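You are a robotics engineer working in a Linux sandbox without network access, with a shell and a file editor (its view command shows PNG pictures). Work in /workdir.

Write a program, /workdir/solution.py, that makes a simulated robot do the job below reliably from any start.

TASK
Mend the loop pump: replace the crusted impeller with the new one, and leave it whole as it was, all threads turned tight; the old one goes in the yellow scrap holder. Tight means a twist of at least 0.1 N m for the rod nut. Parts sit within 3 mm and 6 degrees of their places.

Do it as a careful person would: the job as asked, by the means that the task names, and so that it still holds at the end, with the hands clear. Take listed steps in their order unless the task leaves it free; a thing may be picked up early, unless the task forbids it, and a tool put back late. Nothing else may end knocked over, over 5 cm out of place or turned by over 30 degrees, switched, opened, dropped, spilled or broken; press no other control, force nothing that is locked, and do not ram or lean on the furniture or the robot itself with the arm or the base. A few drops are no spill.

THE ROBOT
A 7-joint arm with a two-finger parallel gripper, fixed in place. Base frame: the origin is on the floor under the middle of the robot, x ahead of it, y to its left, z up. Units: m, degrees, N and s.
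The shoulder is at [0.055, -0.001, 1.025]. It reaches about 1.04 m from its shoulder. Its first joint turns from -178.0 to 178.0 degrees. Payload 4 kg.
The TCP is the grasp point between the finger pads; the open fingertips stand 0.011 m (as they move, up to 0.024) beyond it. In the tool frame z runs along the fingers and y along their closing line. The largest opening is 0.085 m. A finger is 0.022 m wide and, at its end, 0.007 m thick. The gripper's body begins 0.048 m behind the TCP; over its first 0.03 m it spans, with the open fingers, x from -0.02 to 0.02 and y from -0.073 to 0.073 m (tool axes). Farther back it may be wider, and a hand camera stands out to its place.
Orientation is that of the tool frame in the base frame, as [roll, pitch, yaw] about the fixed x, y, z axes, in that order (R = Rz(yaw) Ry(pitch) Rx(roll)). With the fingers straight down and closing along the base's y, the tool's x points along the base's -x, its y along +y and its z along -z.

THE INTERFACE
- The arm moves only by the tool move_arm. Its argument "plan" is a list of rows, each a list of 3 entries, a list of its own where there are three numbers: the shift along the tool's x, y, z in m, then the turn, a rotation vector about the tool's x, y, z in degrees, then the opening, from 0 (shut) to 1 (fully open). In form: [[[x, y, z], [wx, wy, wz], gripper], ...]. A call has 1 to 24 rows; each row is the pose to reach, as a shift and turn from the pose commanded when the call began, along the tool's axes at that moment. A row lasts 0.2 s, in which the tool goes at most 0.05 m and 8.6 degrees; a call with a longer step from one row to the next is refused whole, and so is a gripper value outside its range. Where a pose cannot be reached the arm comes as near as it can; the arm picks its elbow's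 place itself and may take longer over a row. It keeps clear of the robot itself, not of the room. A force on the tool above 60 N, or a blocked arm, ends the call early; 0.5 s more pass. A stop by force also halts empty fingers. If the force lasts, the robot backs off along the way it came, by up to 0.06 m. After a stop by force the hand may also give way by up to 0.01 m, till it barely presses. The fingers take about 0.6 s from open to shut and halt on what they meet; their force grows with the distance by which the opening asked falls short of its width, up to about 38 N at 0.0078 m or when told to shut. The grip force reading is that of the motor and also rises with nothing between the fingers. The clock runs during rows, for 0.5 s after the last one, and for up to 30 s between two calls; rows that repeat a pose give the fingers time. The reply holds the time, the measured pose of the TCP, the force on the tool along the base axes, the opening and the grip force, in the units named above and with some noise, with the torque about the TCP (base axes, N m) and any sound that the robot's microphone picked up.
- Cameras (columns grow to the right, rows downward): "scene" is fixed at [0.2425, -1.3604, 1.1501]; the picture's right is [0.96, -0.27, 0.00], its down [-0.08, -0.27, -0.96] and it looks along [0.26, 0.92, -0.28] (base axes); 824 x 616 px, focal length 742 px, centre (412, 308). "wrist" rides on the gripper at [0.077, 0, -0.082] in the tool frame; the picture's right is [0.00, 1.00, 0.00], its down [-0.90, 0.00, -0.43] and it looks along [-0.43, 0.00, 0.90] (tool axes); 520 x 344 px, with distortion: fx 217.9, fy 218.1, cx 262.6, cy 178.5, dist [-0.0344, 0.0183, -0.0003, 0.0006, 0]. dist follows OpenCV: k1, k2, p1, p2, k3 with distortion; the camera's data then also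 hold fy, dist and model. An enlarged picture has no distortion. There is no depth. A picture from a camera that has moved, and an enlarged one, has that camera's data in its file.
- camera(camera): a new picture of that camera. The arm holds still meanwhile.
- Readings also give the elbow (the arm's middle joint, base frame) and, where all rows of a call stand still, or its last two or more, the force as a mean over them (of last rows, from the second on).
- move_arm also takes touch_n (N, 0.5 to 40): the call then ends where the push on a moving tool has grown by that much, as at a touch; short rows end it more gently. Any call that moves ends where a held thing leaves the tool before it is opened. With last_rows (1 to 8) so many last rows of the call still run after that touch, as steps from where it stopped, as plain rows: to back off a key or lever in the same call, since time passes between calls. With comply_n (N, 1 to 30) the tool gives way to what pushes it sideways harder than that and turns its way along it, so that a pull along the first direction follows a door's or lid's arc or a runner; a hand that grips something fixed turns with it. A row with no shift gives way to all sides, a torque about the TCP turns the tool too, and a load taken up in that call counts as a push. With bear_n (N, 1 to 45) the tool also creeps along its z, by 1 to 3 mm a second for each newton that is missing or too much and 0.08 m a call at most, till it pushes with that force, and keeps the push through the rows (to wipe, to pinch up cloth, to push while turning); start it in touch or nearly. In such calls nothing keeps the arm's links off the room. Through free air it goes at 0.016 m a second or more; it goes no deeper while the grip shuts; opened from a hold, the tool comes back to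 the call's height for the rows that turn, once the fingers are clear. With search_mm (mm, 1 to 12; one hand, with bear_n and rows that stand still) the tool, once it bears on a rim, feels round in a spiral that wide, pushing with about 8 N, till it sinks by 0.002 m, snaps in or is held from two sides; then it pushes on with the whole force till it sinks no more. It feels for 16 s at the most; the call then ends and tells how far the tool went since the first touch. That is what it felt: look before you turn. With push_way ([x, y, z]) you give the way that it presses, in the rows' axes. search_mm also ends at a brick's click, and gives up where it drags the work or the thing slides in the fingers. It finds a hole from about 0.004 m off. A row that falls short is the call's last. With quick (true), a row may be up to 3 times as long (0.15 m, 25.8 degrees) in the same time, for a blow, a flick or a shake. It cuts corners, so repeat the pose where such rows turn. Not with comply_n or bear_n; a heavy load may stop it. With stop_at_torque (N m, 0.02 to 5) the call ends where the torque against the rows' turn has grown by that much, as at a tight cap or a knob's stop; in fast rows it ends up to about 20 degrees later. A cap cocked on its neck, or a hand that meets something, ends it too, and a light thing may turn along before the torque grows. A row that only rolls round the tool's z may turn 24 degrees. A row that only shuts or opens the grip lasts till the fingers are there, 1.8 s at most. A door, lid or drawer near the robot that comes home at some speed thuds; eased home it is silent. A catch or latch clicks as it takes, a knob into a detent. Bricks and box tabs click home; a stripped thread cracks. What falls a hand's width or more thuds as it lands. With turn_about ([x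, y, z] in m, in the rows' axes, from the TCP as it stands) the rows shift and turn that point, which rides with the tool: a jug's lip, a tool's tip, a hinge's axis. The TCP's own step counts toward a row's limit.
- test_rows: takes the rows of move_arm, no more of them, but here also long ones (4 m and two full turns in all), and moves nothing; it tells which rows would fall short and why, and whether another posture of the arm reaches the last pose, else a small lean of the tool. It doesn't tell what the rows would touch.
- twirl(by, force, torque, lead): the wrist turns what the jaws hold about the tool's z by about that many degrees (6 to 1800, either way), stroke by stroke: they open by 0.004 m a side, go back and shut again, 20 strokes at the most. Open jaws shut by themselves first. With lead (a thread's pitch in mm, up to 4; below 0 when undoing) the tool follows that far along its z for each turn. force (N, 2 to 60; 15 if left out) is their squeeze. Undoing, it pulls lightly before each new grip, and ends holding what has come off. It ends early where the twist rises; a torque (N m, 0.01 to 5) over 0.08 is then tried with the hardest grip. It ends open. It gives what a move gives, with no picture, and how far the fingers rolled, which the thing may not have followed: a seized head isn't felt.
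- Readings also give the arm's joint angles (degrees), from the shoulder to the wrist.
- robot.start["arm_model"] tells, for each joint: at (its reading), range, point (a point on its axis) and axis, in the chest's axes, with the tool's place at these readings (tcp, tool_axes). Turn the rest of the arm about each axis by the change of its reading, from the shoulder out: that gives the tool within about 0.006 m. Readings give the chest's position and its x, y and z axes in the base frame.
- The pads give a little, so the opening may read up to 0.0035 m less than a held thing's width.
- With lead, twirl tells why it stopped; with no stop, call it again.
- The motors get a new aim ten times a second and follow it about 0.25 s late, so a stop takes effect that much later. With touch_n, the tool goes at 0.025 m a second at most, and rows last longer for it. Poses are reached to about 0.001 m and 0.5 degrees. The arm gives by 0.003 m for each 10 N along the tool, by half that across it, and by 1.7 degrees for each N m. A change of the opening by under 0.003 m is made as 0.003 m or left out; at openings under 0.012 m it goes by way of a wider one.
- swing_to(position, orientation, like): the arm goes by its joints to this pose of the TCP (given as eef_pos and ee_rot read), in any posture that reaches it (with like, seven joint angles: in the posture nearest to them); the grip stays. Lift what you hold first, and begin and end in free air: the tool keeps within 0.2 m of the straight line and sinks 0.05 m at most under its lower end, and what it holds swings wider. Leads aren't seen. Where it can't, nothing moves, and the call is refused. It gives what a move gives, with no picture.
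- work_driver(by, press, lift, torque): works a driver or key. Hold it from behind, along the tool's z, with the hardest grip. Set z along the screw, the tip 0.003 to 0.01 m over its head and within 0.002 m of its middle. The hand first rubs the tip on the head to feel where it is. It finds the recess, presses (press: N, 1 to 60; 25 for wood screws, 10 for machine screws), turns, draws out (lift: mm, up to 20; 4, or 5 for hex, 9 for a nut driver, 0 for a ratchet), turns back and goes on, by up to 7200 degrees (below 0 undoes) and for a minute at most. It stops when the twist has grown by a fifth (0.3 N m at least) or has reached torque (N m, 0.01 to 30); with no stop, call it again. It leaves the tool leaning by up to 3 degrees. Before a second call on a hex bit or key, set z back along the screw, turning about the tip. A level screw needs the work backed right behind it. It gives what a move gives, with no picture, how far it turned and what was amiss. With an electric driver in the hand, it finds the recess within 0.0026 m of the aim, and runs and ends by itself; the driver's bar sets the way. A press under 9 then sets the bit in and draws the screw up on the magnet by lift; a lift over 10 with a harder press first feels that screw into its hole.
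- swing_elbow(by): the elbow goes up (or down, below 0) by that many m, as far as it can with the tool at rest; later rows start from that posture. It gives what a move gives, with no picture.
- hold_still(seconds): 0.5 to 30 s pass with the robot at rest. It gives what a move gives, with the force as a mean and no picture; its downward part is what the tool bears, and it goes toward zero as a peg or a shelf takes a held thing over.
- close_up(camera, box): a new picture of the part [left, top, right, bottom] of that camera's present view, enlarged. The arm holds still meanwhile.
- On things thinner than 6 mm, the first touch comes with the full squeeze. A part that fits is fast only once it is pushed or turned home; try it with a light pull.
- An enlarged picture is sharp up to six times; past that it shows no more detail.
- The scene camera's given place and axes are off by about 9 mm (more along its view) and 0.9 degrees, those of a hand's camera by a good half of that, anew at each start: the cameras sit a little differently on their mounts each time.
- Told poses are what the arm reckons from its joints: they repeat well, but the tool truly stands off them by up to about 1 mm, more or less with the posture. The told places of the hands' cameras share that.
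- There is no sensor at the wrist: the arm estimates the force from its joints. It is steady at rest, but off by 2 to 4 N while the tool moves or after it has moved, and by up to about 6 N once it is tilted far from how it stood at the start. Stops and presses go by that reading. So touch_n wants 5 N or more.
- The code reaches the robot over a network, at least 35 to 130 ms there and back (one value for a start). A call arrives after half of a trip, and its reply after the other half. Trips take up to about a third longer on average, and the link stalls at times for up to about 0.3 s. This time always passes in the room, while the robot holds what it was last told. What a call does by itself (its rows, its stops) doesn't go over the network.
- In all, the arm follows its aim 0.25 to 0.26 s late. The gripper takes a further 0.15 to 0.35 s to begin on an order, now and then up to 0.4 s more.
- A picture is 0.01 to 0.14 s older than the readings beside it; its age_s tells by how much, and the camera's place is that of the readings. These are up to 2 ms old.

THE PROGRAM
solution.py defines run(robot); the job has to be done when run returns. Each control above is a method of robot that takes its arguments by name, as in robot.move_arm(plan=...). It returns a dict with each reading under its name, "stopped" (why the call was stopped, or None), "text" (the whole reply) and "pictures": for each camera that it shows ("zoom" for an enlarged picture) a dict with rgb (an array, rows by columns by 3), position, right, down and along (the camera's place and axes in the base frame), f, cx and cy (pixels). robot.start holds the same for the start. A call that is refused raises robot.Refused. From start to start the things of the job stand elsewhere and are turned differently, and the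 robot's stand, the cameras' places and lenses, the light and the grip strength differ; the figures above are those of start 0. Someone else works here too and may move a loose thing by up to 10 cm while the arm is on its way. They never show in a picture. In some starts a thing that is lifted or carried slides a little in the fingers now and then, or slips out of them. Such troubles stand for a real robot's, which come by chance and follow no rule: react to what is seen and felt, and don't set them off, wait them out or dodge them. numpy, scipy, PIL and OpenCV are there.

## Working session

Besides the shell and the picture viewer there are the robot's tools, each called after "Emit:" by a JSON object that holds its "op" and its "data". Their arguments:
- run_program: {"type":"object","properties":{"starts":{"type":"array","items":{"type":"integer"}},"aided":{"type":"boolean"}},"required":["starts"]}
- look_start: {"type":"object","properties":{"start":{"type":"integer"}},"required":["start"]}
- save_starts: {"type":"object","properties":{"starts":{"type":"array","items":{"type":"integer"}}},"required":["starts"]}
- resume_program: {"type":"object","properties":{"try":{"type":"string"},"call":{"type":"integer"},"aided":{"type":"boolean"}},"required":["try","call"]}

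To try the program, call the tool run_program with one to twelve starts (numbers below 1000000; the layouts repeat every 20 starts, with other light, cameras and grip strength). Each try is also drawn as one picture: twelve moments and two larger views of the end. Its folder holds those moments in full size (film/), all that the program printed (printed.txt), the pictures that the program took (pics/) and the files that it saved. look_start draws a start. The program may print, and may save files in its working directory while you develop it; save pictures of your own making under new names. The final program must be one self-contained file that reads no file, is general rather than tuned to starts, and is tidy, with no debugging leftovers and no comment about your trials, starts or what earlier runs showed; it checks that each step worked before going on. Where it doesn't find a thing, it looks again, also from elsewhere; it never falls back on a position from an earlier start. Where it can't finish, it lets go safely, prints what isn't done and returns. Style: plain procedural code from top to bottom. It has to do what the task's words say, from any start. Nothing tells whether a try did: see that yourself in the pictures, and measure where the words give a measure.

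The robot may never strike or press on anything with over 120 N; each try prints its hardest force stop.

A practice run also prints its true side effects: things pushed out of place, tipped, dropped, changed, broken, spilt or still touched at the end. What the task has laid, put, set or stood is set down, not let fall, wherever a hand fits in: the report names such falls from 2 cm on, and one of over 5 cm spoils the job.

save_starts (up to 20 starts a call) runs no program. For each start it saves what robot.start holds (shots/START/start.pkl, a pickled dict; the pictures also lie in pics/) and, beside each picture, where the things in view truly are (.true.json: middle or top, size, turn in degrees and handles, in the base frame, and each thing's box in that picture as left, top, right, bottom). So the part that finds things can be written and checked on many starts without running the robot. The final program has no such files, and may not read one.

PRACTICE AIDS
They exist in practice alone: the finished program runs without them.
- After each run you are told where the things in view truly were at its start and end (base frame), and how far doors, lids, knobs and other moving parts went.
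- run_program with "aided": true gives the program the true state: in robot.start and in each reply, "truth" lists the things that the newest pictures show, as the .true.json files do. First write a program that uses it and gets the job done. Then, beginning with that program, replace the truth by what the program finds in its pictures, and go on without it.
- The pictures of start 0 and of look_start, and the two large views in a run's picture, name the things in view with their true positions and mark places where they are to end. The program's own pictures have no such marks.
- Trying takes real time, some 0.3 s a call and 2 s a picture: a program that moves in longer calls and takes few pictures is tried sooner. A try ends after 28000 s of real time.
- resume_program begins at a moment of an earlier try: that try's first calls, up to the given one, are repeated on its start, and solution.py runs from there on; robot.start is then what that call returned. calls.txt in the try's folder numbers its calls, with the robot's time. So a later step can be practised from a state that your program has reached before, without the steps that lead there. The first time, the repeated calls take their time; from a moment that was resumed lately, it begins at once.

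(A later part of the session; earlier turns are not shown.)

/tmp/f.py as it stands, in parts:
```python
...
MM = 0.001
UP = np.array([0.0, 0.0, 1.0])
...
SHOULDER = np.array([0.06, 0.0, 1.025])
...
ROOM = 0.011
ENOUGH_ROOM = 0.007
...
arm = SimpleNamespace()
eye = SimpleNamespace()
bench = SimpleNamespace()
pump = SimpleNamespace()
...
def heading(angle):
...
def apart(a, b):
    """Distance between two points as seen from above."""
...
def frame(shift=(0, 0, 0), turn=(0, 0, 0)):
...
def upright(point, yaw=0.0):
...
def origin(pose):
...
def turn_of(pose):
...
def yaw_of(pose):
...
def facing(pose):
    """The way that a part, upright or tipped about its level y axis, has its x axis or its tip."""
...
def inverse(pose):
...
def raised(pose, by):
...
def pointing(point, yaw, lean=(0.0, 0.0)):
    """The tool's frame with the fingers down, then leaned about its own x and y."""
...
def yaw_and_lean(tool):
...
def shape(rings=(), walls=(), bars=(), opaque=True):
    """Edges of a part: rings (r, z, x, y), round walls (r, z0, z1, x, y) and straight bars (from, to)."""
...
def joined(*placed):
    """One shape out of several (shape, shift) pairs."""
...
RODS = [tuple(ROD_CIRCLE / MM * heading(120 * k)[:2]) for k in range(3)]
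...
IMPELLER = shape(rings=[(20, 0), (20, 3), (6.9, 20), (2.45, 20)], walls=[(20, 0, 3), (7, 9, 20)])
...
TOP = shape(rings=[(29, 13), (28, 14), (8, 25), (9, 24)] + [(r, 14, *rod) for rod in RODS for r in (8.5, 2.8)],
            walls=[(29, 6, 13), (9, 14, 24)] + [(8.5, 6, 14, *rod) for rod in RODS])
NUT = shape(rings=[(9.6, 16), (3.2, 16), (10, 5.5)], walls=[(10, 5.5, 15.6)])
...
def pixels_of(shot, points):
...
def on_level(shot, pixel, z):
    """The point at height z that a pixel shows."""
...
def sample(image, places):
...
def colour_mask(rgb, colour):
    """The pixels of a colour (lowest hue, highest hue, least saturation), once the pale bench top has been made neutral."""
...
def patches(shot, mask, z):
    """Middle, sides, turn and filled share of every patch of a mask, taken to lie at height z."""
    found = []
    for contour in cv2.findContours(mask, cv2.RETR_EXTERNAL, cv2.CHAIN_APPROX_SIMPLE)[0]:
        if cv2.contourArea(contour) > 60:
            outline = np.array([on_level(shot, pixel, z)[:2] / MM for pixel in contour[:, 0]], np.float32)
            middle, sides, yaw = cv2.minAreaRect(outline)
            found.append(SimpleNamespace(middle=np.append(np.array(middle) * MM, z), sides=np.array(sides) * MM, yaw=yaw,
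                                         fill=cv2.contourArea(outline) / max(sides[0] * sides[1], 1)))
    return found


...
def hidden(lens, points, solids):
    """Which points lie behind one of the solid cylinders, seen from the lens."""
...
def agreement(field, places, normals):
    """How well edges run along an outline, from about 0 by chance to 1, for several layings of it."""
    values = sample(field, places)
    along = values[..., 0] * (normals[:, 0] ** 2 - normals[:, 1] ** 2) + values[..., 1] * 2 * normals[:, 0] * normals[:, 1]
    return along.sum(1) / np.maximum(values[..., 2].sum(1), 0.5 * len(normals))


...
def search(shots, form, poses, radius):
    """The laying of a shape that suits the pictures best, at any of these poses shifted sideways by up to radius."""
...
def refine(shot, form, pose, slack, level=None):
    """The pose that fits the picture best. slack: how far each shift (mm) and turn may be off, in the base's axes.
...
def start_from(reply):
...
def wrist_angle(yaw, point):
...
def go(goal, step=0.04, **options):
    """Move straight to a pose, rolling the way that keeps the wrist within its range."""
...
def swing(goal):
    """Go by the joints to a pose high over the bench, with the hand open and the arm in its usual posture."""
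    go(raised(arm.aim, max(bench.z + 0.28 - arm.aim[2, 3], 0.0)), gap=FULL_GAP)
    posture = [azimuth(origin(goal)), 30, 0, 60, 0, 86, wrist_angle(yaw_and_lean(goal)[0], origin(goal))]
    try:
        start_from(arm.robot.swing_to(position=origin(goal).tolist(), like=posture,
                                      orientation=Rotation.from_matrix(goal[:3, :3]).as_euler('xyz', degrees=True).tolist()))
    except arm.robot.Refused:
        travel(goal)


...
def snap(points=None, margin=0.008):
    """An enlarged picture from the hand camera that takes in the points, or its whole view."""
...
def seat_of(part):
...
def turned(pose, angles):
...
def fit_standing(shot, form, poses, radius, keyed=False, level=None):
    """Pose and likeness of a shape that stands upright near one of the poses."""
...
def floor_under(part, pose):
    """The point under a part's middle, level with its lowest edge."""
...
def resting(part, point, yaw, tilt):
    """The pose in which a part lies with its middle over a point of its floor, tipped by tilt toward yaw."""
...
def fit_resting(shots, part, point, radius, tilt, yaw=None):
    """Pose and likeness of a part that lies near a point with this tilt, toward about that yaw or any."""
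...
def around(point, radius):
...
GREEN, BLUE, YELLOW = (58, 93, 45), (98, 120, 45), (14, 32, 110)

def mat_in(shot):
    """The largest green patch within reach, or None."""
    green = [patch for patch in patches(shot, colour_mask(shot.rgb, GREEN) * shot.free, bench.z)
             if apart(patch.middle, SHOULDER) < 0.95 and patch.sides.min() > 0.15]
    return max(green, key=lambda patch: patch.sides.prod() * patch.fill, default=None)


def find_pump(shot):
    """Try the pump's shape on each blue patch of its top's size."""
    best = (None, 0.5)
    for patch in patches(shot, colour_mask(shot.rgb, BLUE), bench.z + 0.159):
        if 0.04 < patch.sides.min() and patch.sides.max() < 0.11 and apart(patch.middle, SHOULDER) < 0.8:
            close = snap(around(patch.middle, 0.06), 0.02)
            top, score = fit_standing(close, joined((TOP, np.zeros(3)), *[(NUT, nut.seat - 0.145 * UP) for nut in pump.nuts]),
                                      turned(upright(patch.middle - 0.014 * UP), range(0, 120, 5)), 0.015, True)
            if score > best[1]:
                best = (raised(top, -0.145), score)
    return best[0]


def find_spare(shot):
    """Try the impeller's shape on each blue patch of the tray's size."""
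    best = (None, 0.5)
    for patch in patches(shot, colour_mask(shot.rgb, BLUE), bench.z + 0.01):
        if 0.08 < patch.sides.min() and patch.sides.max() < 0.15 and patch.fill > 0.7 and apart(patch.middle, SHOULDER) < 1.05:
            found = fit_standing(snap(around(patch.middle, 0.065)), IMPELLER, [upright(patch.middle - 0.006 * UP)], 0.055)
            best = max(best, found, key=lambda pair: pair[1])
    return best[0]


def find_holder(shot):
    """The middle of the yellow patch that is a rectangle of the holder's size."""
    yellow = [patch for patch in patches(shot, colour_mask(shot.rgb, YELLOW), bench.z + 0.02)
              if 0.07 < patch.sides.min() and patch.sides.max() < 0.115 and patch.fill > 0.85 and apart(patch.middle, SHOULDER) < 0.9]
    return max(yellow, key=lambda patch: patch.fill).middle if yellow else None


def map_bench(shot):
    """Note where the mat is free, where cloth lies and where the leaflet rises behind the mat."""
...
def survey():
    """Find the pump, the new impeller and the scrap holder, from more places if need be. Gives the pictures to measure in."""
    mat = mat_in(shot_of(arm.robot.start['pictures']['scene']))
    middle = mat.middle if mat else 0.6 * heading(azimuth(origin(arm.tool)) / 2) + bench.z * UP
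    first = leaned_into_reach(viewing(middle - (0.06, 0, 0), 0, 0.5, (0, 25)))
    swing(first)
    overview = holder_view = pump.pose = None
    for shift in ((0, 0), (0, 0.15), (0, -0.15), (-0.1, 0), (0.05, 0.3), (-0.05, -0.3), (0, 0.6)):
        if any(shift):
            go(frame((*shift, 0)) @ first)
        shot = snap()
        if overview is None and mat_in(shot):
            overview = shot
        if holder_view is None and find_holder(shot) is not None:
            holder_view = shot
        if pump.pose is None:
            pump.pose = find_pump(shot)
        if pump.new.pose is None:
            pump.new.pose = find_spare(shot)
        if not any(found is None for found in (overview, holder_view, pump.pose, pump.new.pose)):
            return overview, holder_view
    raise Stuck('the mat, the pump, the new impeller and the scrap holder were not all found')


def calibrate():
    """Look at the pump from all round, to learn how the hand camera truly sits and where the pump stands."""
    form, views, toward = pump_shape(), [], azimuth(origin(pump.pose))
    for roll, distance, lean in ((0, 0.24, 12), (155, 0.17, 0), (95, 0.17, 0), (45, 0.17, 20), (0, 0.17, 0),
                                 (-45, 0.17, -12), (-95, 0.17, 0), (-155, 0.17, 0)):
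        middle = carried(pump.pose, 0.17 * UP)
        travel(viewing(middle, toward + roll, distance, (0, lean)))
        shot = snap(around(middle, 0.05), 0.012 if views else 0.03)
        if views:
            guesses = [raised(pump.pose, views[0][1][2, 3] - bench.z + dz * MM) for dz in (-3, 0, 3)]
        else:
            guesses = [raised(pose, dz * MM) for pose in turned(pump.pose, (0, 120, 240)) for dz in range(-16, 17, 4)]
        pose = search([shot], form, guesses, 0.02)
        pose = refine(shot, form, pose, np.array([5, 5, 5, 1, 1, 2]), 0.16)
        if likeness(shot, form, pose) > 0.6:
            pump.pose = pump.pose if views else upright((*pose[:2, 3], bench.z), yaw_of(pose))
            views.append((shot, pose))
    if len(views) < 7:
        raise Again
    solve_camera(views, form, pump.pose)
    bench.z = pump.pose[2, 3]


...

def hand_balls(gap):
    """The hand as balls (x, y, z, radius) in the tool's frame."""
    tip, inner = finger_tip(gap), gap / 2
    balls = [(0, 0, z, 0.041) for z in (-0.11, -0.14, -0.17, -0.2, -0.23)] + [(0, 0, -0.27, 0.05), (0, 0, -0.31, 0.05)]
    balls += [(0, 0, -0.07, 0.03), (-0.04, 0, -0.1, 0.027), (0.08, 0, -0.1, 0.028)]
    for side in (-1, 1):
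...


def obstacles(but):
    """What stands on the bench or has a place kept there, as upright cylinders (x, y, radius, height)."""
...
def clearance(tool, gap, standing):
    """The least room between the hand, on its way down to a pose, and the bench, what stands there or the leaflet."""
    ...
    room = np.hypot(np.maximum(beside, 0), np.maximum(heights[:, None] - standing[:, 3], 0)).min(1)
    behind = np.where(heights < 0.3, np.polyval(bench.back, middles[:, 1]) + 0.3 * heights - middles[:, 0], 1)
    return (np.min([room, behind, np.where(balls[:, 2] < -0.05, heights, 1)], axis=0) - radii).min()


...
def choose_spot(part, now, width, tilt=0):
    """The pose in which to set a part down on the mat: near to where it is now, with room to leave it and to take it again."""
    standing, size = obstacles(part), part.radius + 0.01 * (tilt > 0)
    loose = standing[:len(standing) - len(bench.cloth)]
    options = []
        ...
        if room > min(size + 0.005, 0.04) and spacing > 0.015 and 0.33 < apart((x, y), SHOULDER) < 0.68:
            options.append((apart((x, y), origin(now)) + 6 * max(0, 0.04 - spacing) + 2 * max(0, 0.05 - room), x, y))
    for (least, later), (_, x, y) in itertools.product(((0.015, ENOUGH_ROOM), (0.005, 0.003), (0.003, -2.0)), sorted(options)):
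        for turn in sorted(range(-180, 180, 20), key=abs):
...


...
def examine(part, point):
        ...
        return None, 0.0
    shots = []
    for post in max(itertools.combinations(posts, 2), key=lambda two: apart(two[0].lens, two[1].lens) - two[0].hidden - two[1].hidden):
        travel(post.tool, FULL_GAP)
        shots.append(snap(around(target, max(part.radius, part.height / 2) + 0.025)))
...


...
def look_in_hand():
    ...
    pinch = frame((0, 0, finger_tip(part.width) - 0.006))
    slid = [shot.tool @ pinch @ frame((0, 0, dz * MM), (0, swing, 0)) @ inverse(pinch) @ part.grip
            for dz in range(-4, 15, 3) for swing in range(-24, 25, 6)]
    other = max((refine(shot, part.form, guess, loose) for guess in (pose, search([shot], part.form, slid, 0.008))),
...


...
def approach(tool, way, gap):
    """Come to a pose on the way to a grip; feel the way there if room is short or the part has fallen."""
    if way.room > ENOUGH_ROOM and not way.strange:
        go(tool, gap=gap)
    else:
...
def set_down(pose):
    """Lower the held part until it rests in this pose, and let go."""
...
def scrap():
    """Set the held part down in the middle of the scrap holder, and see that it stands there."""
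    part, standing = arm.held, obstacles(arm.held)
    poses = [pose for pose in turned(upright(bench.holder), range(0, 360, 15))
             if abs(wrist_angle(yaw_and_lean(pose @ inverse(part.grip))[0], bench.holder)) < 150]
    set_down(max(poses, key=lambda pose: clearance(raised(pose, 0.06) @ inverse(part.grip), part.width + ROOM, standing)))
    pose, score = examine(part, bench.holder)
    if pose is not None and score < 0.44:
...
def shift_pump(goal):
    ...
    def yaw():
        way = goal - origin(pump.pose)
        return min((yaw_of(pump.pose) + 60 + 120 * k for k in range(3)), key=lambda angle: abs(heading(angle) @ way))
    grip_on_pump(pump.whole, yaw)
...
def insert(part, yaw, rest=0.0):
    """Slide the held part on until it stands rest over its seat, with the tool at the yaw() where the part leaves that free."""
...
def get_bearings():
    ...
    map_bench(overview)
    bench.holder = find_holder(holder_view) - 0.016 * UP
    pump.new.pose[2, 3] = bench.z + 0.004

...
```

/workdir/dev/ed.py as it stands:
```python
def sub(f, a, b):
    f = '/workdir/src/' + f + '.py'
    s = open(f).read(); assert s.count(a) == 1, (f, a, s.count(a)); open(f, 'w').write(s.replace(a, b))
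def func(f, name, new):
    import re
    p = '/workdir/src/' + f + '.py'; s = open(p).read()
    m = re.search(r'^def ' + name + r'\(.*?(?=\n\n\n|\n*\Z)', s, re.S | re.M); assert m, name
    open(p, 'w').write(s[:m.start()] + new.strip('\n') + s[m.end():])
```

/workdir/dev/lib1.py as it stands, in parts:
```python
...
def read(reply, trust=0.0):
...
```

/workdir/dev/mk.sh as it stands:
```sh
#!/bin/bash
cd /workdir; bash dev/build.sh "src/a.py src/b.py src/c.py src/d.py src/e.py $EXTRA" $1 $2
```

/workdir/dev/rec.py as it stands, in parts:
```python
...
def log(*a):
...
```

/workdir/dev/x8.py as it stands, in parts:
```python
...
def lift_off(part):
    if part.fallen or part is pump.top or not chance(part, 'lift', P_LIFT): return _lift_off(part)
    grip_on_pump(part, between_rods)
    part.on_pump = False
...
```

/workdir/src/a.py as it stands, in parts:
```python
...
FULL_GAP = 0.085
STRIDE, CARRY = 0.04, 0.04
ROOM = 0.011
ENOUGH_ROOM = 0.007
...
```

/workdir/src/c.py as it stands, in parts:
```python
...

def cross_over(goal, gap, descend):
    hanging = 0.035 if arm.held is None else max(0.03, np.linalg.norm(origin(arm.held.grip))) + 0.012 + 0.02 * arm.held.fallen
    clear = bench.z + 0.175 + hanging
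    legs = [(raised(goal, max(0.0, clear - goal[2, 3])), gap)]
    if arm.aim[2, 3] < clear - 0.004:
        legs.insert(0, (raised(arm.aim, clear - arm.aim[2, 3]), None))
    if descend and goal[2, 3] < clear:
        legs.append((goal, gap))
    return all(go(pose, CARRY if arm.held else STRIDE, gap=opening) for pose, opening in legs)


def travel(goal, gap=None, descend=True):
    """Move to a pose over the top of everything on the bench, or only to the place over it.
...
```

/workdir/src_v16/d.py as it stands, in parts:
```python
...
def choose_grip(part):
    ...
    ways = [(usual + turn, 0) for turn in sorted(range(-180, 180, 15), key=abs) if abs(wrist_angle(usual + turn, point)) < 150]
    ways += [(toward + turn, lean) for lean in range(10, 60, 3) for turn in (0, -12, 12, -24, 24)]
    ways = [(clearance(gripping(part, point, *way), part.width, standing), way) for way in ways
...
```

View /workdir/pics/m.png

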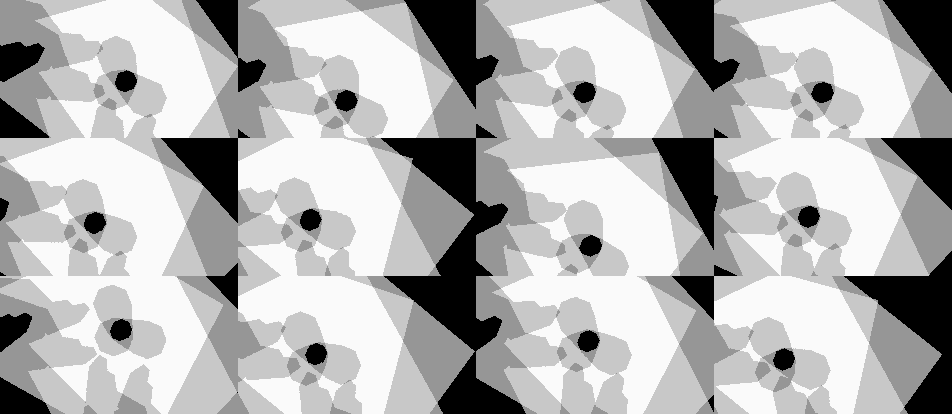

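```bash
cd /workdir && cat > dev/p.py <<'EOF'
from ed import *
sub('a', "STRIDE, CARRY = 0.04, 0.04\n", "STRIDE = 0.04\n")
func('c', 'cross_over', '''
def cross_over(goal, gap, descend):
    """Go up, across and down; with a part in the hand, go across gently."""
    hanging = max(0.03, np.linalg.norm(origin(arm.held.grip))) + 0.012 + 0.02 * arm.held.fallen if arm.held else 0.035
    clear = bench.z + 0.175 + hanging
    legs = [(raised(goal, max(0.0, clear - goal[2, 3])), STRIDE / 2 if arm.held else STRIDE, gap)]
    if arm.aim[2, 3] < clear - 0.004:
        legs.insert(0, (raised(arm.aim, clear - arm.aim[2, 3]), STRIDE, None))
    if descend and goal[2, 3] < clear:
        legs.append((goal, STRIDE, gap))
    return all(go(pose, step, gap=opening) for pose, step, opening in legs)
''')
sub('d', '''    """The pose in which to set a part down on the mat: near to where it is now, with room to leave it and to take it again."""
    standing, size = obstacles(part), part.radius + 0.01 * (tilt > 0)
''', '''    """The pose in which to set a part down on the mat.

    It lies near to where the part is now, away from the bench's edge, with room to leave the part and to take it again.
    """
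    standing, size, front = obstacles(part), part.radius + 0.01 * (tilt > 0), bench.spots[:, 0].min()
''')
sub('d', '''            options.append((apart((x, y), origin(now)) + 6 * max(0, 0.04 - spacing) + 2 * max(0, 0.05 - room), x, y))
''', '''            cramp = 6 * max(0, 0.04 - spacing) + 2 * max(0, 0.05 - room) + max(0, front + 0.12 - x)
            options.append((apart((x, y), origin(now)) + cramp, x, y))
''')
# holder: keep its pixel
func('d', 'find_holder', '''
def find_holder(shot):
    """The picture and the pixel in the middle of the yellow patch that is a rectangle of the holder's size."""
    yellow = [patch for patch in patches(shot, colour_mask(shot.rgb, YELLOW), bench.z + 0.02)
              if 0.07 < patch.sides.min() and patch.sides.max() < 0.115 and patch.fill > 0.85
              and apart(patch.middle, SHOULDER) < 0.9]
    return (shot, pixels_of(shot, max(yellow, key=lambda patch: patch.fill).middle)) if yellow else None
''')
sub('d', '''        if holder_view is None and find_holder(shot) is not None:
            holder_view = shot
''', '''        if holder_view is None:
            holder_view = find_holder(shot)
''')
sub('e', "    bench.holder = find_holder(holder_view) - 0.016 * UP\n", "    bench.holder = on_level(*holder_view, bench.z + 0.02) - 0.016 * UP\n")
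sub('b', '''            outline = np.array([on_level(shot, pixel, z)[:2] / MM for pixel in contour[:, 0]], np.float32)
            middle, sides, yaw = cv2.minAreaRect(outline)
            found.append(SimpleNamespace(middle=np.append(np.array(middle) * MM, z), sides=np.array(sides) * MM, yaw=yaw,
                                         fill=cv2.contourArea(outline) / max(sides[0] * sides[1], 1)))
''', '''            border = np.array([on_level(shot, pixel, z)[:2] / MM for pixel in contour[:, 0]], np.float32)
            middle, sides, _ = cv2.minAreaRect(border)
            found.append(SimpleNamespace(middle=np.append(np.array(middle) * MM, z), sides=np.array(sides) * MM,
                                         fill=cv2.contourArea(border) / max(sides[0] * sides[1], 1)))
''')
sub('b', "Middle, sides, turn and filled share", "Middle, sides and filled share")
sub('d', "for roll, distance, lean in (", "for turn, distance, lean in (")
sub('d', "toward + roll,", "toward + turn,")
sub('e', "(0, swing, 0)", "(0, pitch, 0)")
sub('e', "for swing in range(-24, 25, 6)", "for pitch in range(-24, 25, 6)")
EOF
cd dev && python3 p.py && cd .. && cat > dev/final.sh <<'EOF'
#!/bin/bash
cd /workdir; cat src/[a-e].py | grep -v '^ *log(' > ${1:-solution.py}; python3 -m py_compile ${1:-solution.py}; python3 dev/names.py ${1:-solution.py} | grep -v shadows; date
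EOF
bash dev/final.sh /tmp/f.py; awk 'length>128 {print FILENAME":"FNR": "length": "$0}' src/[a-e].py | grep -v ' log(' ; grep -n 'patch.yaw\|\.yaw\b' src/*.py
```

```text
unused top: ['run']
attrs never read: set()
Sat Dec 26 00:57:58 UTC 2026
src/b.py:201: 129:     return SimpleNamespace(shot=shot, points=points, places=places + offset[:, None] * normals, normals=normals, weights=weights)
src/d.py:28: 144:     pump.whole = SimpleNamespace(name='pump', seat=np.zeros(3), height=0.17, width=0.057, grip_z=0.142, ahead=0.004, on_pump=True, fallen=False)
src/d.py:71: 129:     yaw, turns = (facing(part.pose), np.arange(-period / 2, period / 2, step)) if yaw is None else (yaw, step * np.arange(-2, 3))
src/d.py:247: 131:                   (0, side * (inner + 0.018), -0.035, 0.02), (0, side * 0.048, -0.07, 0.025), (0.056, side * 0.025, -0.155, 0.028)]
src/d.py:297: 129:     """The ways to grip a standing part, the best liked first: its pose, the tool's, the width, by how much it gets turned up."""
src/d.py:311: 130:             for tool in (pointing((0, 0, 0), facing(spun), (0, lean)), pointing((0, 0, 0), facing(spun) + 180, (0, lean + turn))):
src/d.py:339: 132:                 best = SimpleNamespace(pose=pose, grip=inverse(tool) @ pose, width=width, turn=turn, room=room, strange=part.fallen)
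src/e.py:60: 132:         pose, score = fit_resting([shot], part, floor_under(part, way.pose), 0.012 if part.fallen else 0.02, tilt, facing(way.pose))
src/e.py:72: 129:     """Look at a spot from two sides. Gives the pose in which the part would lie there, and how well both views bear that out."""
src/e.py:84: 135:     for post in max(itertools.combinations(posts, 2), key=lambda two: apart(two[0].lens, two[1].lens) - two[0].hidden - two[1].hidden):
src/e.py:135: 133:     part.seat_odds = 0.67 if apart(point, origin(seat_of(part))) < 0.02 else 0.44 if apart(point, origin(pump.pose)) < 0.09 else -1.0
src/e.py:143: 141:     pose = refine(shot, part.form, search([shot], part.form, turned(shot.tool @ part.grip, (-3, 0, 3) if part.keyed else (0,)), 0.004), firm)
src/e.py:383: 132:     """With the open jaws round a nut: wind the wrist, centre on the nut and shut. Gives the nut's height over its seat, as seen."""
```

```bash
cd /workdir && awk 'length>120 {print FILENAME":"FNR":"$0}' src/[a-e].py | grep -v ' log(' | sed 's/^src\///; s/\.py//' 
```

```text
a:169:LOOSE_TOP = joined((TOP, np.zeros(3)), (shape(rings=[(29, 6), (23.3, 0)] + [(r, 6, *rod) for rod in RODS for r in (8.5, 4.2)],
b:83:    """The pixels of a colour (lowest hue, highest hue, least saturation), once the pale bench top has been made neutral."""
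b:104:# ---------------------------------------------------------------------------------------------- matching shapes to pictures
b:135:                points.append((x, y, 0) + r * heading(towards + side * math.degrees(math.acos(r / distance))) + levels * UP)
b:159:    along = values[..., 0] * (normals[:, 0] ** 2 - normals[:, 1] ** 2) + values[..., 1] * 2 * normals[:, 0] * normals[:, 1]
b:199:    offset = steps[1:-1][best] + 0.5 * np.clip(0.5 * (before - after) / np.minimum(before - 2 * peak + after, -1e-6), -0.5, 0.5)
b:201:    return SimpleNamespace(shot=shot, points=points, places=places + offset[:, None] * normals, normals=normals, weights=weights)
c:7:    arm.gap, arm.joints, arm.stopped, arm.settled = reply['finger_gap'], reply['joint angles'], reply.get('stopped'), False
c:99:    tilt, goal_tilt = (turn_of(pose @ inverse(pointing(here, angle))) for pose, angle in ((arm.aim, yaw), (goal, goal_yaw)))
c:157:                                      orientation=Rotation.from_matrix(goal[:3, :3]).as_euler('xyz', degrees=True).tolist()))
d:28:    pump.whole = SimpleNamespace(name='pump', seat=np.zeros(3), height=0.17, width=0.057, grip_z=0.142, ahead=0.004, on_pump=True, fallen=False)
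d:71:    yaw, turns = (facing(part.pose), np.arange(-period / 2, period / 2, step)) if yaw is None else (yaw, step * np.arange(-2, 3))
d:73:        guess = search(shots, form, [resting(part, point, yaw + turn, tilt) for turn in (turns if period else [0])], radius)
d:111:            top, score = fit_standing(close, joined((TOP, np.zeros(3)), *[(NUT, nut.seat - 0.145 * UP) for nut in pump.nuts]),
d:123:        if 0.08 < patch.sides.min() and patch.sides.max() < 0.15 and patch.fill > 0.7 and apart(patch.middle, SHOULDER) < 1.05:
d:124:            found = fit_standing(snap(around(patch.middle, 0.065)), IMPELLER, [upright(patch.middle - 0.006 * UP)], 0.055)
d:141:    grid = np.stack(np.meshgrid(np.arange(0.1, 1.0, cell), np.arange(-1.0, 1.0, cell), [bench.z], indexing='ij'), -1)[:, :, 0]
d:161:    """Find the pump, the new impeller and the scrap holder, from more places if need be. Gives the pictures to measure in."""
d:235:            if apart(patch.middle, SHOULDER) < 0.97 and patch.middle[0] < np.polyval(bench.back, patch.middle[1]) + 0.06]
d:247:                  (0, side * (inner + 0.018), -0.035, 0.02), (0, side * 0.048, -0.07, 0.025), (0.056, side * 0.025, -0.155, 0.028)]
d:281:    """Place a tool so that its pads cover the girth of a fallen part and keep off the floor, also once it is turned up."""
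d:291:    best = tips[np.argmax(cover - 0.01 * abs(xs) + 0.3 * np.minimum(later - MM, 0) + 10 * np.minimum(now - 1.5 * MM, 0))]
d:297:    """The ways to grip a standing part, the best liked first: its pose, the tool's, the width, by how much it gets turned up."""
d:304:    """The ways to grip a fallen part from which the hand, leaning over to its other side, turns it up by a quarter at most.
d:306:    The flat top cannot stand on its edge: it is turned the other way, onto two lugs and a little further, and settles upright.
d:311:            for tool in (pointing((0, 0, 0), facing(spun), (0, lean)), pointing((0, 0, 0), facing(spun) + 180, (0, lean + turn))):
d:335:        tried = any(apart(origin(tool), origin(failed)) < 0.03 and angle_between(tool, failed) < 20 for failed in bench.failed)
d:339:                best = SimpleNamespace(pose=pose, grip=inverse(tool) @ pose, width=width, turn=turn, room=room, strange=part.fallen)
d:368:    for (least, later), (_, x, y) in itertools.product(((0.015, ENOUGH_ROOM), (0.005, 0.003), (0.003, -2.0)), sorted(options)):
e:2:# ---------------------------------------------------------------------------------------------- looking before each step
e:60:        pose, score = fit_resting([shot], part, floor_under(part, way.pose), 0.012 if part.fallen else 0.02, tilt, facing(way.pose))
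e:72:    """Look at a spot from two sides. Gives the pose in which the part would lie there, and how well both views bear that out."""
e:80:            posts.append(SimpleNamespace(tool=post, lens=lens, hidden=hidden(lens, around(point, part.radius), column).mean()))
e:84:    for post in max(itertools.combinations(posts, 2), key=lambda two: apart(two[0].lens, two[1].lens) - two[0].hidden - two[1].hidden):
e:92:    """The places on the bench that have changed, those of the part's size first, and then the place where it was last."""
e:105:    """Find a lost part on the bench, or on its seat if it fell near the pump. A place already tried in vain counts for less."""
e:135:    part.seat_odds = 0.67 if apart(point, origin(seat_of(part))) < 0.02 else 0.44 if apart(point, origin(pump.pose)) < 0.09 else -1.0
e:143:    pose = refine(shot, part.form, search([shot], part.form, turned(shot.tool @ part.grip, (-3, 0, 3) if part.keyed else (0,)), 0.004), firm)
e:209:    return min((yaw_of(pump.pose) + 60 + 120 * k for k in range(3)), key=lambda yaw: abs(wrist_angle(yaw, origin(pump.pose))))
e:262:    """Take a part with the hand upright. If it has fallen over, or stands where the hand has to lean, put that right first."""
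e:294:    set_down(max(poses, key=lambda pose: clearance(raised(pose, 0.06) @ inverse(part.grip), part.width + ROOM, standing)))
e:319:    """Slide the held part on until it stands rest over its seat, with the tool at the yaw() where the part leaves that free."""
e:383:    """With the open jaws round a nut: wind the wrist, centre on the nut and shut. Gives the nut's height over its seat, as seen."""
e:456:    """Turn a nut until it is down and the twist has been reached twice. Weak fingers that slip first are asked for less."""
e:479:    eye.f, eye.centre, eye.size = picture['f'], np.array([picture['cx'], picture['cy']]), np.array(picture['rgb'].shape[1::-1])
e:494:    """Draw the pump a little nearer if its far nut is at the end of the arm's reach, and plan where its parts will stand."""
e:558:    steps = [('find the things', get_bearings), ('make ready', make_ready), ('fetch the new impeller', bring_near, pump.new)]
e:559:    steps += [(f'take off the {part.name}', remove, part) for part in (*pump.nuts, pump.top, pump.tube, pump.cover, pump.old)]
```

```bash
cd /workdir && cp -r src src_v29 && cat > dev/p.py <<'EOF'
from ed import *
import re
for f in 'abcde':
    p = f'/workdir/src/{f}.py'; s = open(p).read()
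    s = re.sub(r'^# -{20,} (.*)$', lambda m: f'# ---- {m[1]} '.ljust(120, '-'), s, flags=re.M); open(p, 'w').write(s)
sub('a', '''LOOSE_TOP = joined((TOP, np.zeros(3)), (shape(rings=[(29, 6), (23.3, 0)] + [(r, 6, *rod) for rod in RODS for r in (8.5, 4.2)],
                                              walls=[(23.3, 0, 6)]), np.zeros(3)))
''', '''UNDER_TOP = shape(rings=[(29, 6), (23.3, 0)] + [(r, 6, *rod) for rod in RODS for r in (8.5, 4.2)], walls=[(23.3, 0, 6)])
LOOSE_TOP = joined((TOP, np.zeros(3)), (UNDER_TOP, np.zeros(3)))
''')
sub('b', 'once the pale bench top has been made neutral.', 'with the pale bench top taken as white.')
sub('b', '''                points.append((x, y, 0) + r * heading(towards + side * math.degrees(math.acos(r / distance))) + levels * UP)
''', '''                flank = r * heading(towards + side * math.degrees(math.acos(r / distance)))
                points.append((x, y, 0) + flank + levels * UP)
''')
sub('b', '''    values = sample(field, places)
    along = values[..., 0] * (normals[:, 0] ** 2 - normals[:, 1] ** 2) + values[..., 1] * 2 * normals[:, 0] * normals[:, 1]
''', '''    values, (nx, ny) = sample(field, places), normals.T
    along = values[..., 0] * (nx ** 2 - ny ** 2) + values[..., 1] * 2 * nx * ny
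''')
sub('b', '''    offset = steps[1:-1][best] + 0.5 * np.clip(0.5 * (before - after) / np.minimum(before - 2 * peak + after, -1e-6), -0.5, 0.5)
''', '''    vertex = np.clip(0.5 * (before - after) / np.minimum(before - 2 * peak + after, -1e-6), -0.5, 0.5)
    places = places + (steps[1:-1][best] + 0.5 * vertex)[:, None] * normals
''')
sub('b', 'places=places + offset[:, None] * normals, normals', 'places=places, normals')
sub('c', '''    arm.gap, arm.joints, arm.stopped, arm.settled = reply['finger_gap'], reply['joint angles'], reply.get('stopped'), False
''', '''    arm.gap, arm.joints = reply['finger_gap'], reply['joint angles']
    arm.stopped, arm.settled = reply.get('stopped'), False
''')
sub('c', '''    tilt, goal_tilt = (turn_of(pose @ inverse(pointing(here, angle))) for pose, angle in ((arm.aim, yaw), (goal, goal_yaw)))
''', '''    tilt = turn_of(arm.aim @ inverse(pointing(here, yaw)))
    goal_tilt = turn_of(goal @ inverse(pointing(here, goal_yaw)))
''')
sub('c', '''    try:
        start_from(arm.robot.swing_to(position=origin(goal).tolist(), like=posture,
                                      orientation=Rotation.from_matrix(goal[:3, :3]).as_euler('xyz', degrees=True).tolist()))
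''', '''    orientation = Rotation.from_matrix(goal[:3, :3]).as_euler('xyz', degrees=True)
    try:
        start_from(arm.robot.swing_to(position=origin(goal).tolist(), orientation=orientation.tolist(), like=posture))
''')
sub('d', "grip_z=0.142, ahead=0.004, on_pump=True, fallen=False)", "grip_z=0.142, ahead=0.004,\n                                 on_pump=True, fallen=False)")
sub('d', '''    yaw, turns = (facing(part.pose), np.arange(-period / 2, period / 2, step)) if yaw is None else (yaw, step * np.arange(-2, 3))
    for turns, radius in ((turns, radius), (step / 2 * np.arange(-2, 3), 0.005)):
        guess = search(shots, form, [resting(part, point, yaw + turn, tilt) for turn in (turns if period else [0])], radius)
''', '''    coarse, fine = step * np.arange(-2, 3), step / 2 * np.arange(-2, 3)
    if yaw is None:
        yaw, coarse = facing(part.pose), np.arange(-period / 2, period / 2, step)
    for turns, span in ((coarse, radius), (fine, 0.005)):
        guesses = [resting(part, point, yaw + turn, tilt) for turn in (turns if period else [0])]
        guess = search(shots, form, guesses, span)
''')
func('d', 'find_pump', '''
def find_pump(shot):
    """Try the shape of the pump's top and nuts on each blue patch of its size."""
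    best, form = (None, 0.5), joined((TOP, np.zeros(3)), *[(NUT, nut.seat - pump.top.seat) for nut in pump.nuts])
    for patch in patches(shot, colour_mask(shot.rgb, BLUE), bench.z + 0.159):
        if sized(patch, 0.04, 0.11) and apart(patch.middle, SHOULDER) < 0.8:
            guesses = turned(upright(patch.middle - 0.014 * UP), range(0, 120, 5))
            top, score = fit_standing(snap(around(patch.middle, 0.06), 0.02), form, guesses, 0.015, True)
            log('  pump?', patch.middle.round(3), patch.sides.round(3), round(score, 2))
            if score > best[1]:
                best = (frame(-pump.top.seat) @ top, score)
    return best[0]
''')
func('d', 'find_spare', '''
def find_spare(shot):
    """Try the impeller's shape on each blue patch of the tray's size."""
    best = (None, 0.5)
    for patch in patches(shot, colour_mask(shot.rgb, BLUE), bench.z + 0.01):
        if sized(patch, 0.08, 0.15) and patch.fill > 0.7 and apart(patch.middle, SHOULDER) < 1.05:
            close = snap(around(patch.middle, 0.065))
            found = fit_standing(close, IMPELLER, [upright(patch.middle - 0.006 * UP)], 0.055)
            log('  spare?', patch.middle.round(3), patch.sides.round(3), round(found[1], 2))
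            best = max(best, found, key=lambda pair: pair[1])
    return best[0]
''')
sub('d', '''              if 0.07 < patch.sides.min() and patch.sides.max() < 0.115 and patch.fill > 0.85
              and apart(patch.middle, SHOULDER) < 0.9]
''', '''              if sized(patch, 0.07, 0.115) and patch.fill > 0.85 and apart(patch.middle, SHOULDER) < 0.9]
''')
sub('d', '''def mat_in(shot):''', '''def sized(patch, least, most):
    return least < patch.sides.min() and patch.sides.max() < most


def mat_in(shot):''')
sub('d', '''    grid = np.stack(np.meshgrid(np.arange(0.1, 1.0, cell), np.arange(-1.0, 1.0, cell), [bench.z], indexing='ij'), -1)[:, :, 0]
''', '''    grid = np.array([[(x, y, bench.z) for y in np.arange(-1.0, 1.0, cell)] for x in np.arange(0.1, 1.0, cell)])
''')
sub('d', '''from more places if need be. Gives the pictures to measure in."""''', '''from more places if need be.

    Gives the views of the mat and of the holder, to be measured once the camera has been calibrated.
    """''')
sub('d', '''            if apart(patch.middle, SHOULDER) < 0.97 and patch.middle[0] < np.polyval(bench.back, patch.middle[1]) + 0.06]
''', '''            if apart(patch.middle, SHOULDER) < 0.97 and before_leaflet(patch.middle) > -0.06]
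''')
sub('d', '''def hand_balls(gap):''', '''def before_leaflet(points):
    """How far points lie in front of the mat's back edge, where the leaflet rises."""
    return np.polyval(bench.back, points[..., 1]) - points[..., 0]


def hand_balls(gap):''')
sub('d', "np.polyval(bench.back, middles[:, 1]) + 0.3 * heights - middles[:, 0], 1)", "before_leaflet(middles) + 0.3 * heights, 1)")
sub('d', '''(0, side * 0.048, -0.07, 0.025), (0.056, side''', '''(0, side * 0.048, -0.07, 0.025),
                  (0.056, side''')
sub('d', "Place a tool so that its pads cover the girth of a fallen part and keep off the floor, also once it is turned up.", "Place a tool so that its pads cover a fallen part's girth and keep off the floor, also once it is turned up.")
sub('d', '''    best = tips[np.argmax(cover - 0.01 * abs(xs) + 0.3 * np.minimum(later - MM, 0) + 10 * np.minimum(now - 1.5 * MM, 0))]
''', '''    merit = cover - 0.01 * abs(xs) + 0.3 * np.minimum(later - MM, 0) + 10 * np.minimum(now - 1.5 * MM, 0)
    best = tips[merit.argmax()]
''')
sub('d', "The ways to grip a standing part, the best liked first: its pose, the tool's, the width, by how much it gets turned up.", "The ways to grip a standing part, the best first. A way: its pose, the tool's, the width and the turn upward.")
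sub('d', '''"""The ways to grip a fallen part from which the hand, leaning over to its other side, turns it up by a quarter at most.

    The flat top cannot stand on its edge: it is turned the other way, onto two lugs and a little further, and settles upright.
''', '''"""The ways to grip a fallen part from which the hand, by leaning over, turns it up by a quarter at most.

    The flat top cannot stand on its edge: it is turned onto two lugs and a little further, and settles upright.
''')
sub('d', '''            for tool in (pointing((0, 0, 0), facing(spun), (0, lean)), pointing((0, 0, 0), facing(spun) + 180, (0, lean + turn))):
''', '''            for side, pitch in ((0, lean), (180, lean + turn)):
                tool = pointing((0, 0, 0), facing(spun) + side, (0, pitch))
''')
sub('d', "< 20 for failed in bench.failed)", "< 20\n                    for failed in bench.failed)")
sub('d', '''                best = SimpleNamespace(pose=pose, grip=inverse(tool) @ pose, width=width, turn=turn, room=room, strange=part.fallen)
''', '''                best = SimpleNamespace(pose=pose, grip=inverse(tool) @ pose, width=width, turn=turn, room=room,
                                       sure=room > ENOUGH_ROOM and not part.fallen)
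''')
sub('e', "    if way.room > ENOUGH_ROOM and not way.strange:\n", "    if way.sure:\n")
sub('d', '''    for (least, later), (_, x, y) in itertools.product(((0.015, ENOUGH_ROOM), (0.005, 0.003), (0.003, -2.0)), sorted(options)):
''', '''    rooms = ((0.015, ENOUGH_ROOM), (0.005, 0.003), (0.003, -math.inf))
    for (least, later), (_, x, y) in itertools.product(rooms, sorted(options)):
''')
sub('e', '''        pose, score = fit_resting([shot], part, floor_under(part, way.pose), 0.012 if part.fallen else 0.02, tilt, facing(way.pose))
''', '''        radius = 0.012 if part.fallen else 0.02
        pose, score = fit_resting([shot], part, floor_under(part, way.pose), radius, tilt, facing(way.pose))
''')
sub('e', "Look at a spot from two sides. Gives the pose in which the part would lie there, and how well both views bear that out.", "Look at a spot from two sides. Gives the pose in which the part would lie there, and how well that fits.")
sub('e', '''            posts.append(SimpleNamespace(tool=post, lens=lens, hidden=hidden(lens, around(point, part.radius), column).mean()))
''', '''            unseen = hidden(lens, around(point, part.radius), column).mean()
            posts.append(SimpleNamespace(tool=post, lens=lens, unseen=unseen))
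''')
sub('e', '''    shots = []
    for post in max(itertools.combinations(posts, 2), key=lambda two: apart(two[0].lens, two[1].lens) - two[0].hidden - two[1].hidden):
''', '''    shots, pairs = [], itertools.combinations(posts, 2)
    for post in max(pairs, key=lambda two: apart(two[0].lens, two[1].lens) - two[0].unseen - two[1].unseen):
''')
sub('e', "The places on the bench that have changed, those of the part's size first, and then the place where it was last.", "The places on the bench that have changed, those of the part's size first, and then where it was last.")
sub('e', "Find a lost part on the bench, or on its seat if it fell near the pump. A place already tried in vain counts for less.", "Find a lost part on the bench, or on its seat if it fell near it. A place tried in vain counts for less.")
sub('e', '''    part.seat_odds = 0.67 if apart(point, origin(seat_of(part))) < 0.02 else 0.44 if apart(point, origin(pump.pose)) < 0.09 else -1.0
''', '''    if apart(point, origin(seat_of(part))) < 0.02:
        part.seat_odds = 0.67
    else:
        part.seat_odds = 0.44 if apart(point, origin(pump.pose)) < 0.09 else -1.0
''')
sub('e', '''    pose = refine(shot, part.form, search([shot], part.form, turned(shot.tool @ part.grip, (-3, 0, 3) if part.keyed else (0,)), 0.004), firm)
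''', '''    as_gripped = turned(shot.tool @ part.grip, (-3, 0, 3) if part.keyed else (0,))
    pose = refine(shot, part.form, search([shot], part.form, as_gripped, 0.004), firm)
''')
func('e', 'between_rods', '''
def gaps_between_rods():
    return [yaw_of(pump.pose) + angle for angle in (60, 180, 300)]


def between_rods():
    """The tool's yaw that puts the camera between two rods and winds the wrist least."""
    return min(gaps_between_rods(), key=lambda yaw: abs(wrist_angle(yaw, origin(pump.pose))))
''')
sub('e', "        return min((yaw_of(pump.pose) + 60 + 120 * k for k in range(3)), key=lambda angle", "        return min(gaps_between_rods(), key=lambda angle")
sub('e', "Take a part with the hand upright. If it has fallen over, or stands where the hand has to lean, put that right first.", "Take a part with the hand upright. If it has fallen over, or the hand has to lean to it, put that right first.")
sub('e', '''    part, standing = arm.held, obstacles(arm.held)
    poses = [pose for pose in turned(upright(bench.holder), range(0, 360, 15))
             if abs(wrist_angle(yaw_and_lean(pose @ inverse(part.grip))[0], bench.holder)) < 150]
    set_down(max(poses, key=lambda pose: clearance(raised(pose, 0.06) @ inverse(part.grip), part.width + ROOM, standing)))
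''', '''    part, standing = arm.held, obstacles(arm.held)
    tools = [pose @ inverse(part.grip) for pose in turned(upright(bench.holder), range(0, 360, 15))]
    tools = [tool for tool in tools if abs(wrist_angle(yaw_and_lean(tool)[0], bench.holder)) < 150]
    set_down(max(tools, key=lambda tool: clearance(raised(tool, 0.06), part.width + ROOM, standing)) @ part.grip)
''')
sub('e', "Slide the held part on until it stands rest over its seat, with the tool at the yaw() where the part leaves that free.", "Slide the held part on until it stands rest over its seat, with the tool at the yaw() if the part is round.")
sub('e', "With the open jaws round a nut: wind the wrist, centre on the nut and shut. Gives the nut's height over its seat, as seen.", "With the open jaws round a nut: wind the wrist, centre and shut. Gives the height seen under the nut.")
sub('e', "Turn a nut until it is down and the twist has been reached twice. Weak fingers that slip first are asked for less.", "Turn a nut until it is down and the twist has been reached twice. Fingers that slip are asked for less.")
sub('e', '''    eye.f, eye.centre, eye.size = picture['f'], np.array([picture['cx'], picture['cy']]), np.array(picture['rgb'].shape[1::-1])
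''', '''    eye.f, eye.centre = picture['f'], np.array([picture['cx'], picture['cy']])
    eye.size = np.array(picture['rgb'].shape[1::-1])
''')
sub('e', "Draw the pump a little nearer if its far nut is at the end of the arm's reach, and plan where its parts will stand.", "Draw the pump a little nearer if its far nut is at the end of the arm's reach, and plan its parts' places.")
sub('e', '''    steps = [('find the things', get_bearings), ('make ready', make_ready), ('fetch the new impeller', bring_near, pump.new)]
    steps += [(f'take off the {part.name}', remove, part) for part in (*pump.nuts, pump.top, pump.tube, pump.cover, pump.old)]
    steps += [(f'fit the {part.name}', install, part) for part in (pump.new, pump.cover, pump.tube, pump.top)]
''', '''    stack = [pump.cover, pump.tube, pump.top]
    steps = [('find the things', get_bearings), ('make ready', make_ready)]
    steps += [('fetch the new impeller', bring_near, pump.new)]
    steps += [(f'take off the {part.name}', remove, part) for part in (*pump.nuts, *stack[::-1], pump.old)]
    steps += [(f'fit the {part.name}', install, part) for part in (pump.new, *stack)]
''')
EOF
cd dev && python3 p.py && cd .. && bash dev/final.sh /tmp/f.py; awk 'length>120 {print FNR": "length": "$0}' /tmp/f.py; EXTRA=dev/x8.py bash dev/mk.sh
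```

```text
unused top: ['run']
attrs never read: set()
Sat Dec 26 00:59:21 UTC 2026
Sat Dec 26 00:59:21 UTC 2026
```

```bash
cd /workdir && bash dev/mk.sh
```

```text
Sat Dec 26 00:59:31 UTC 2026
```

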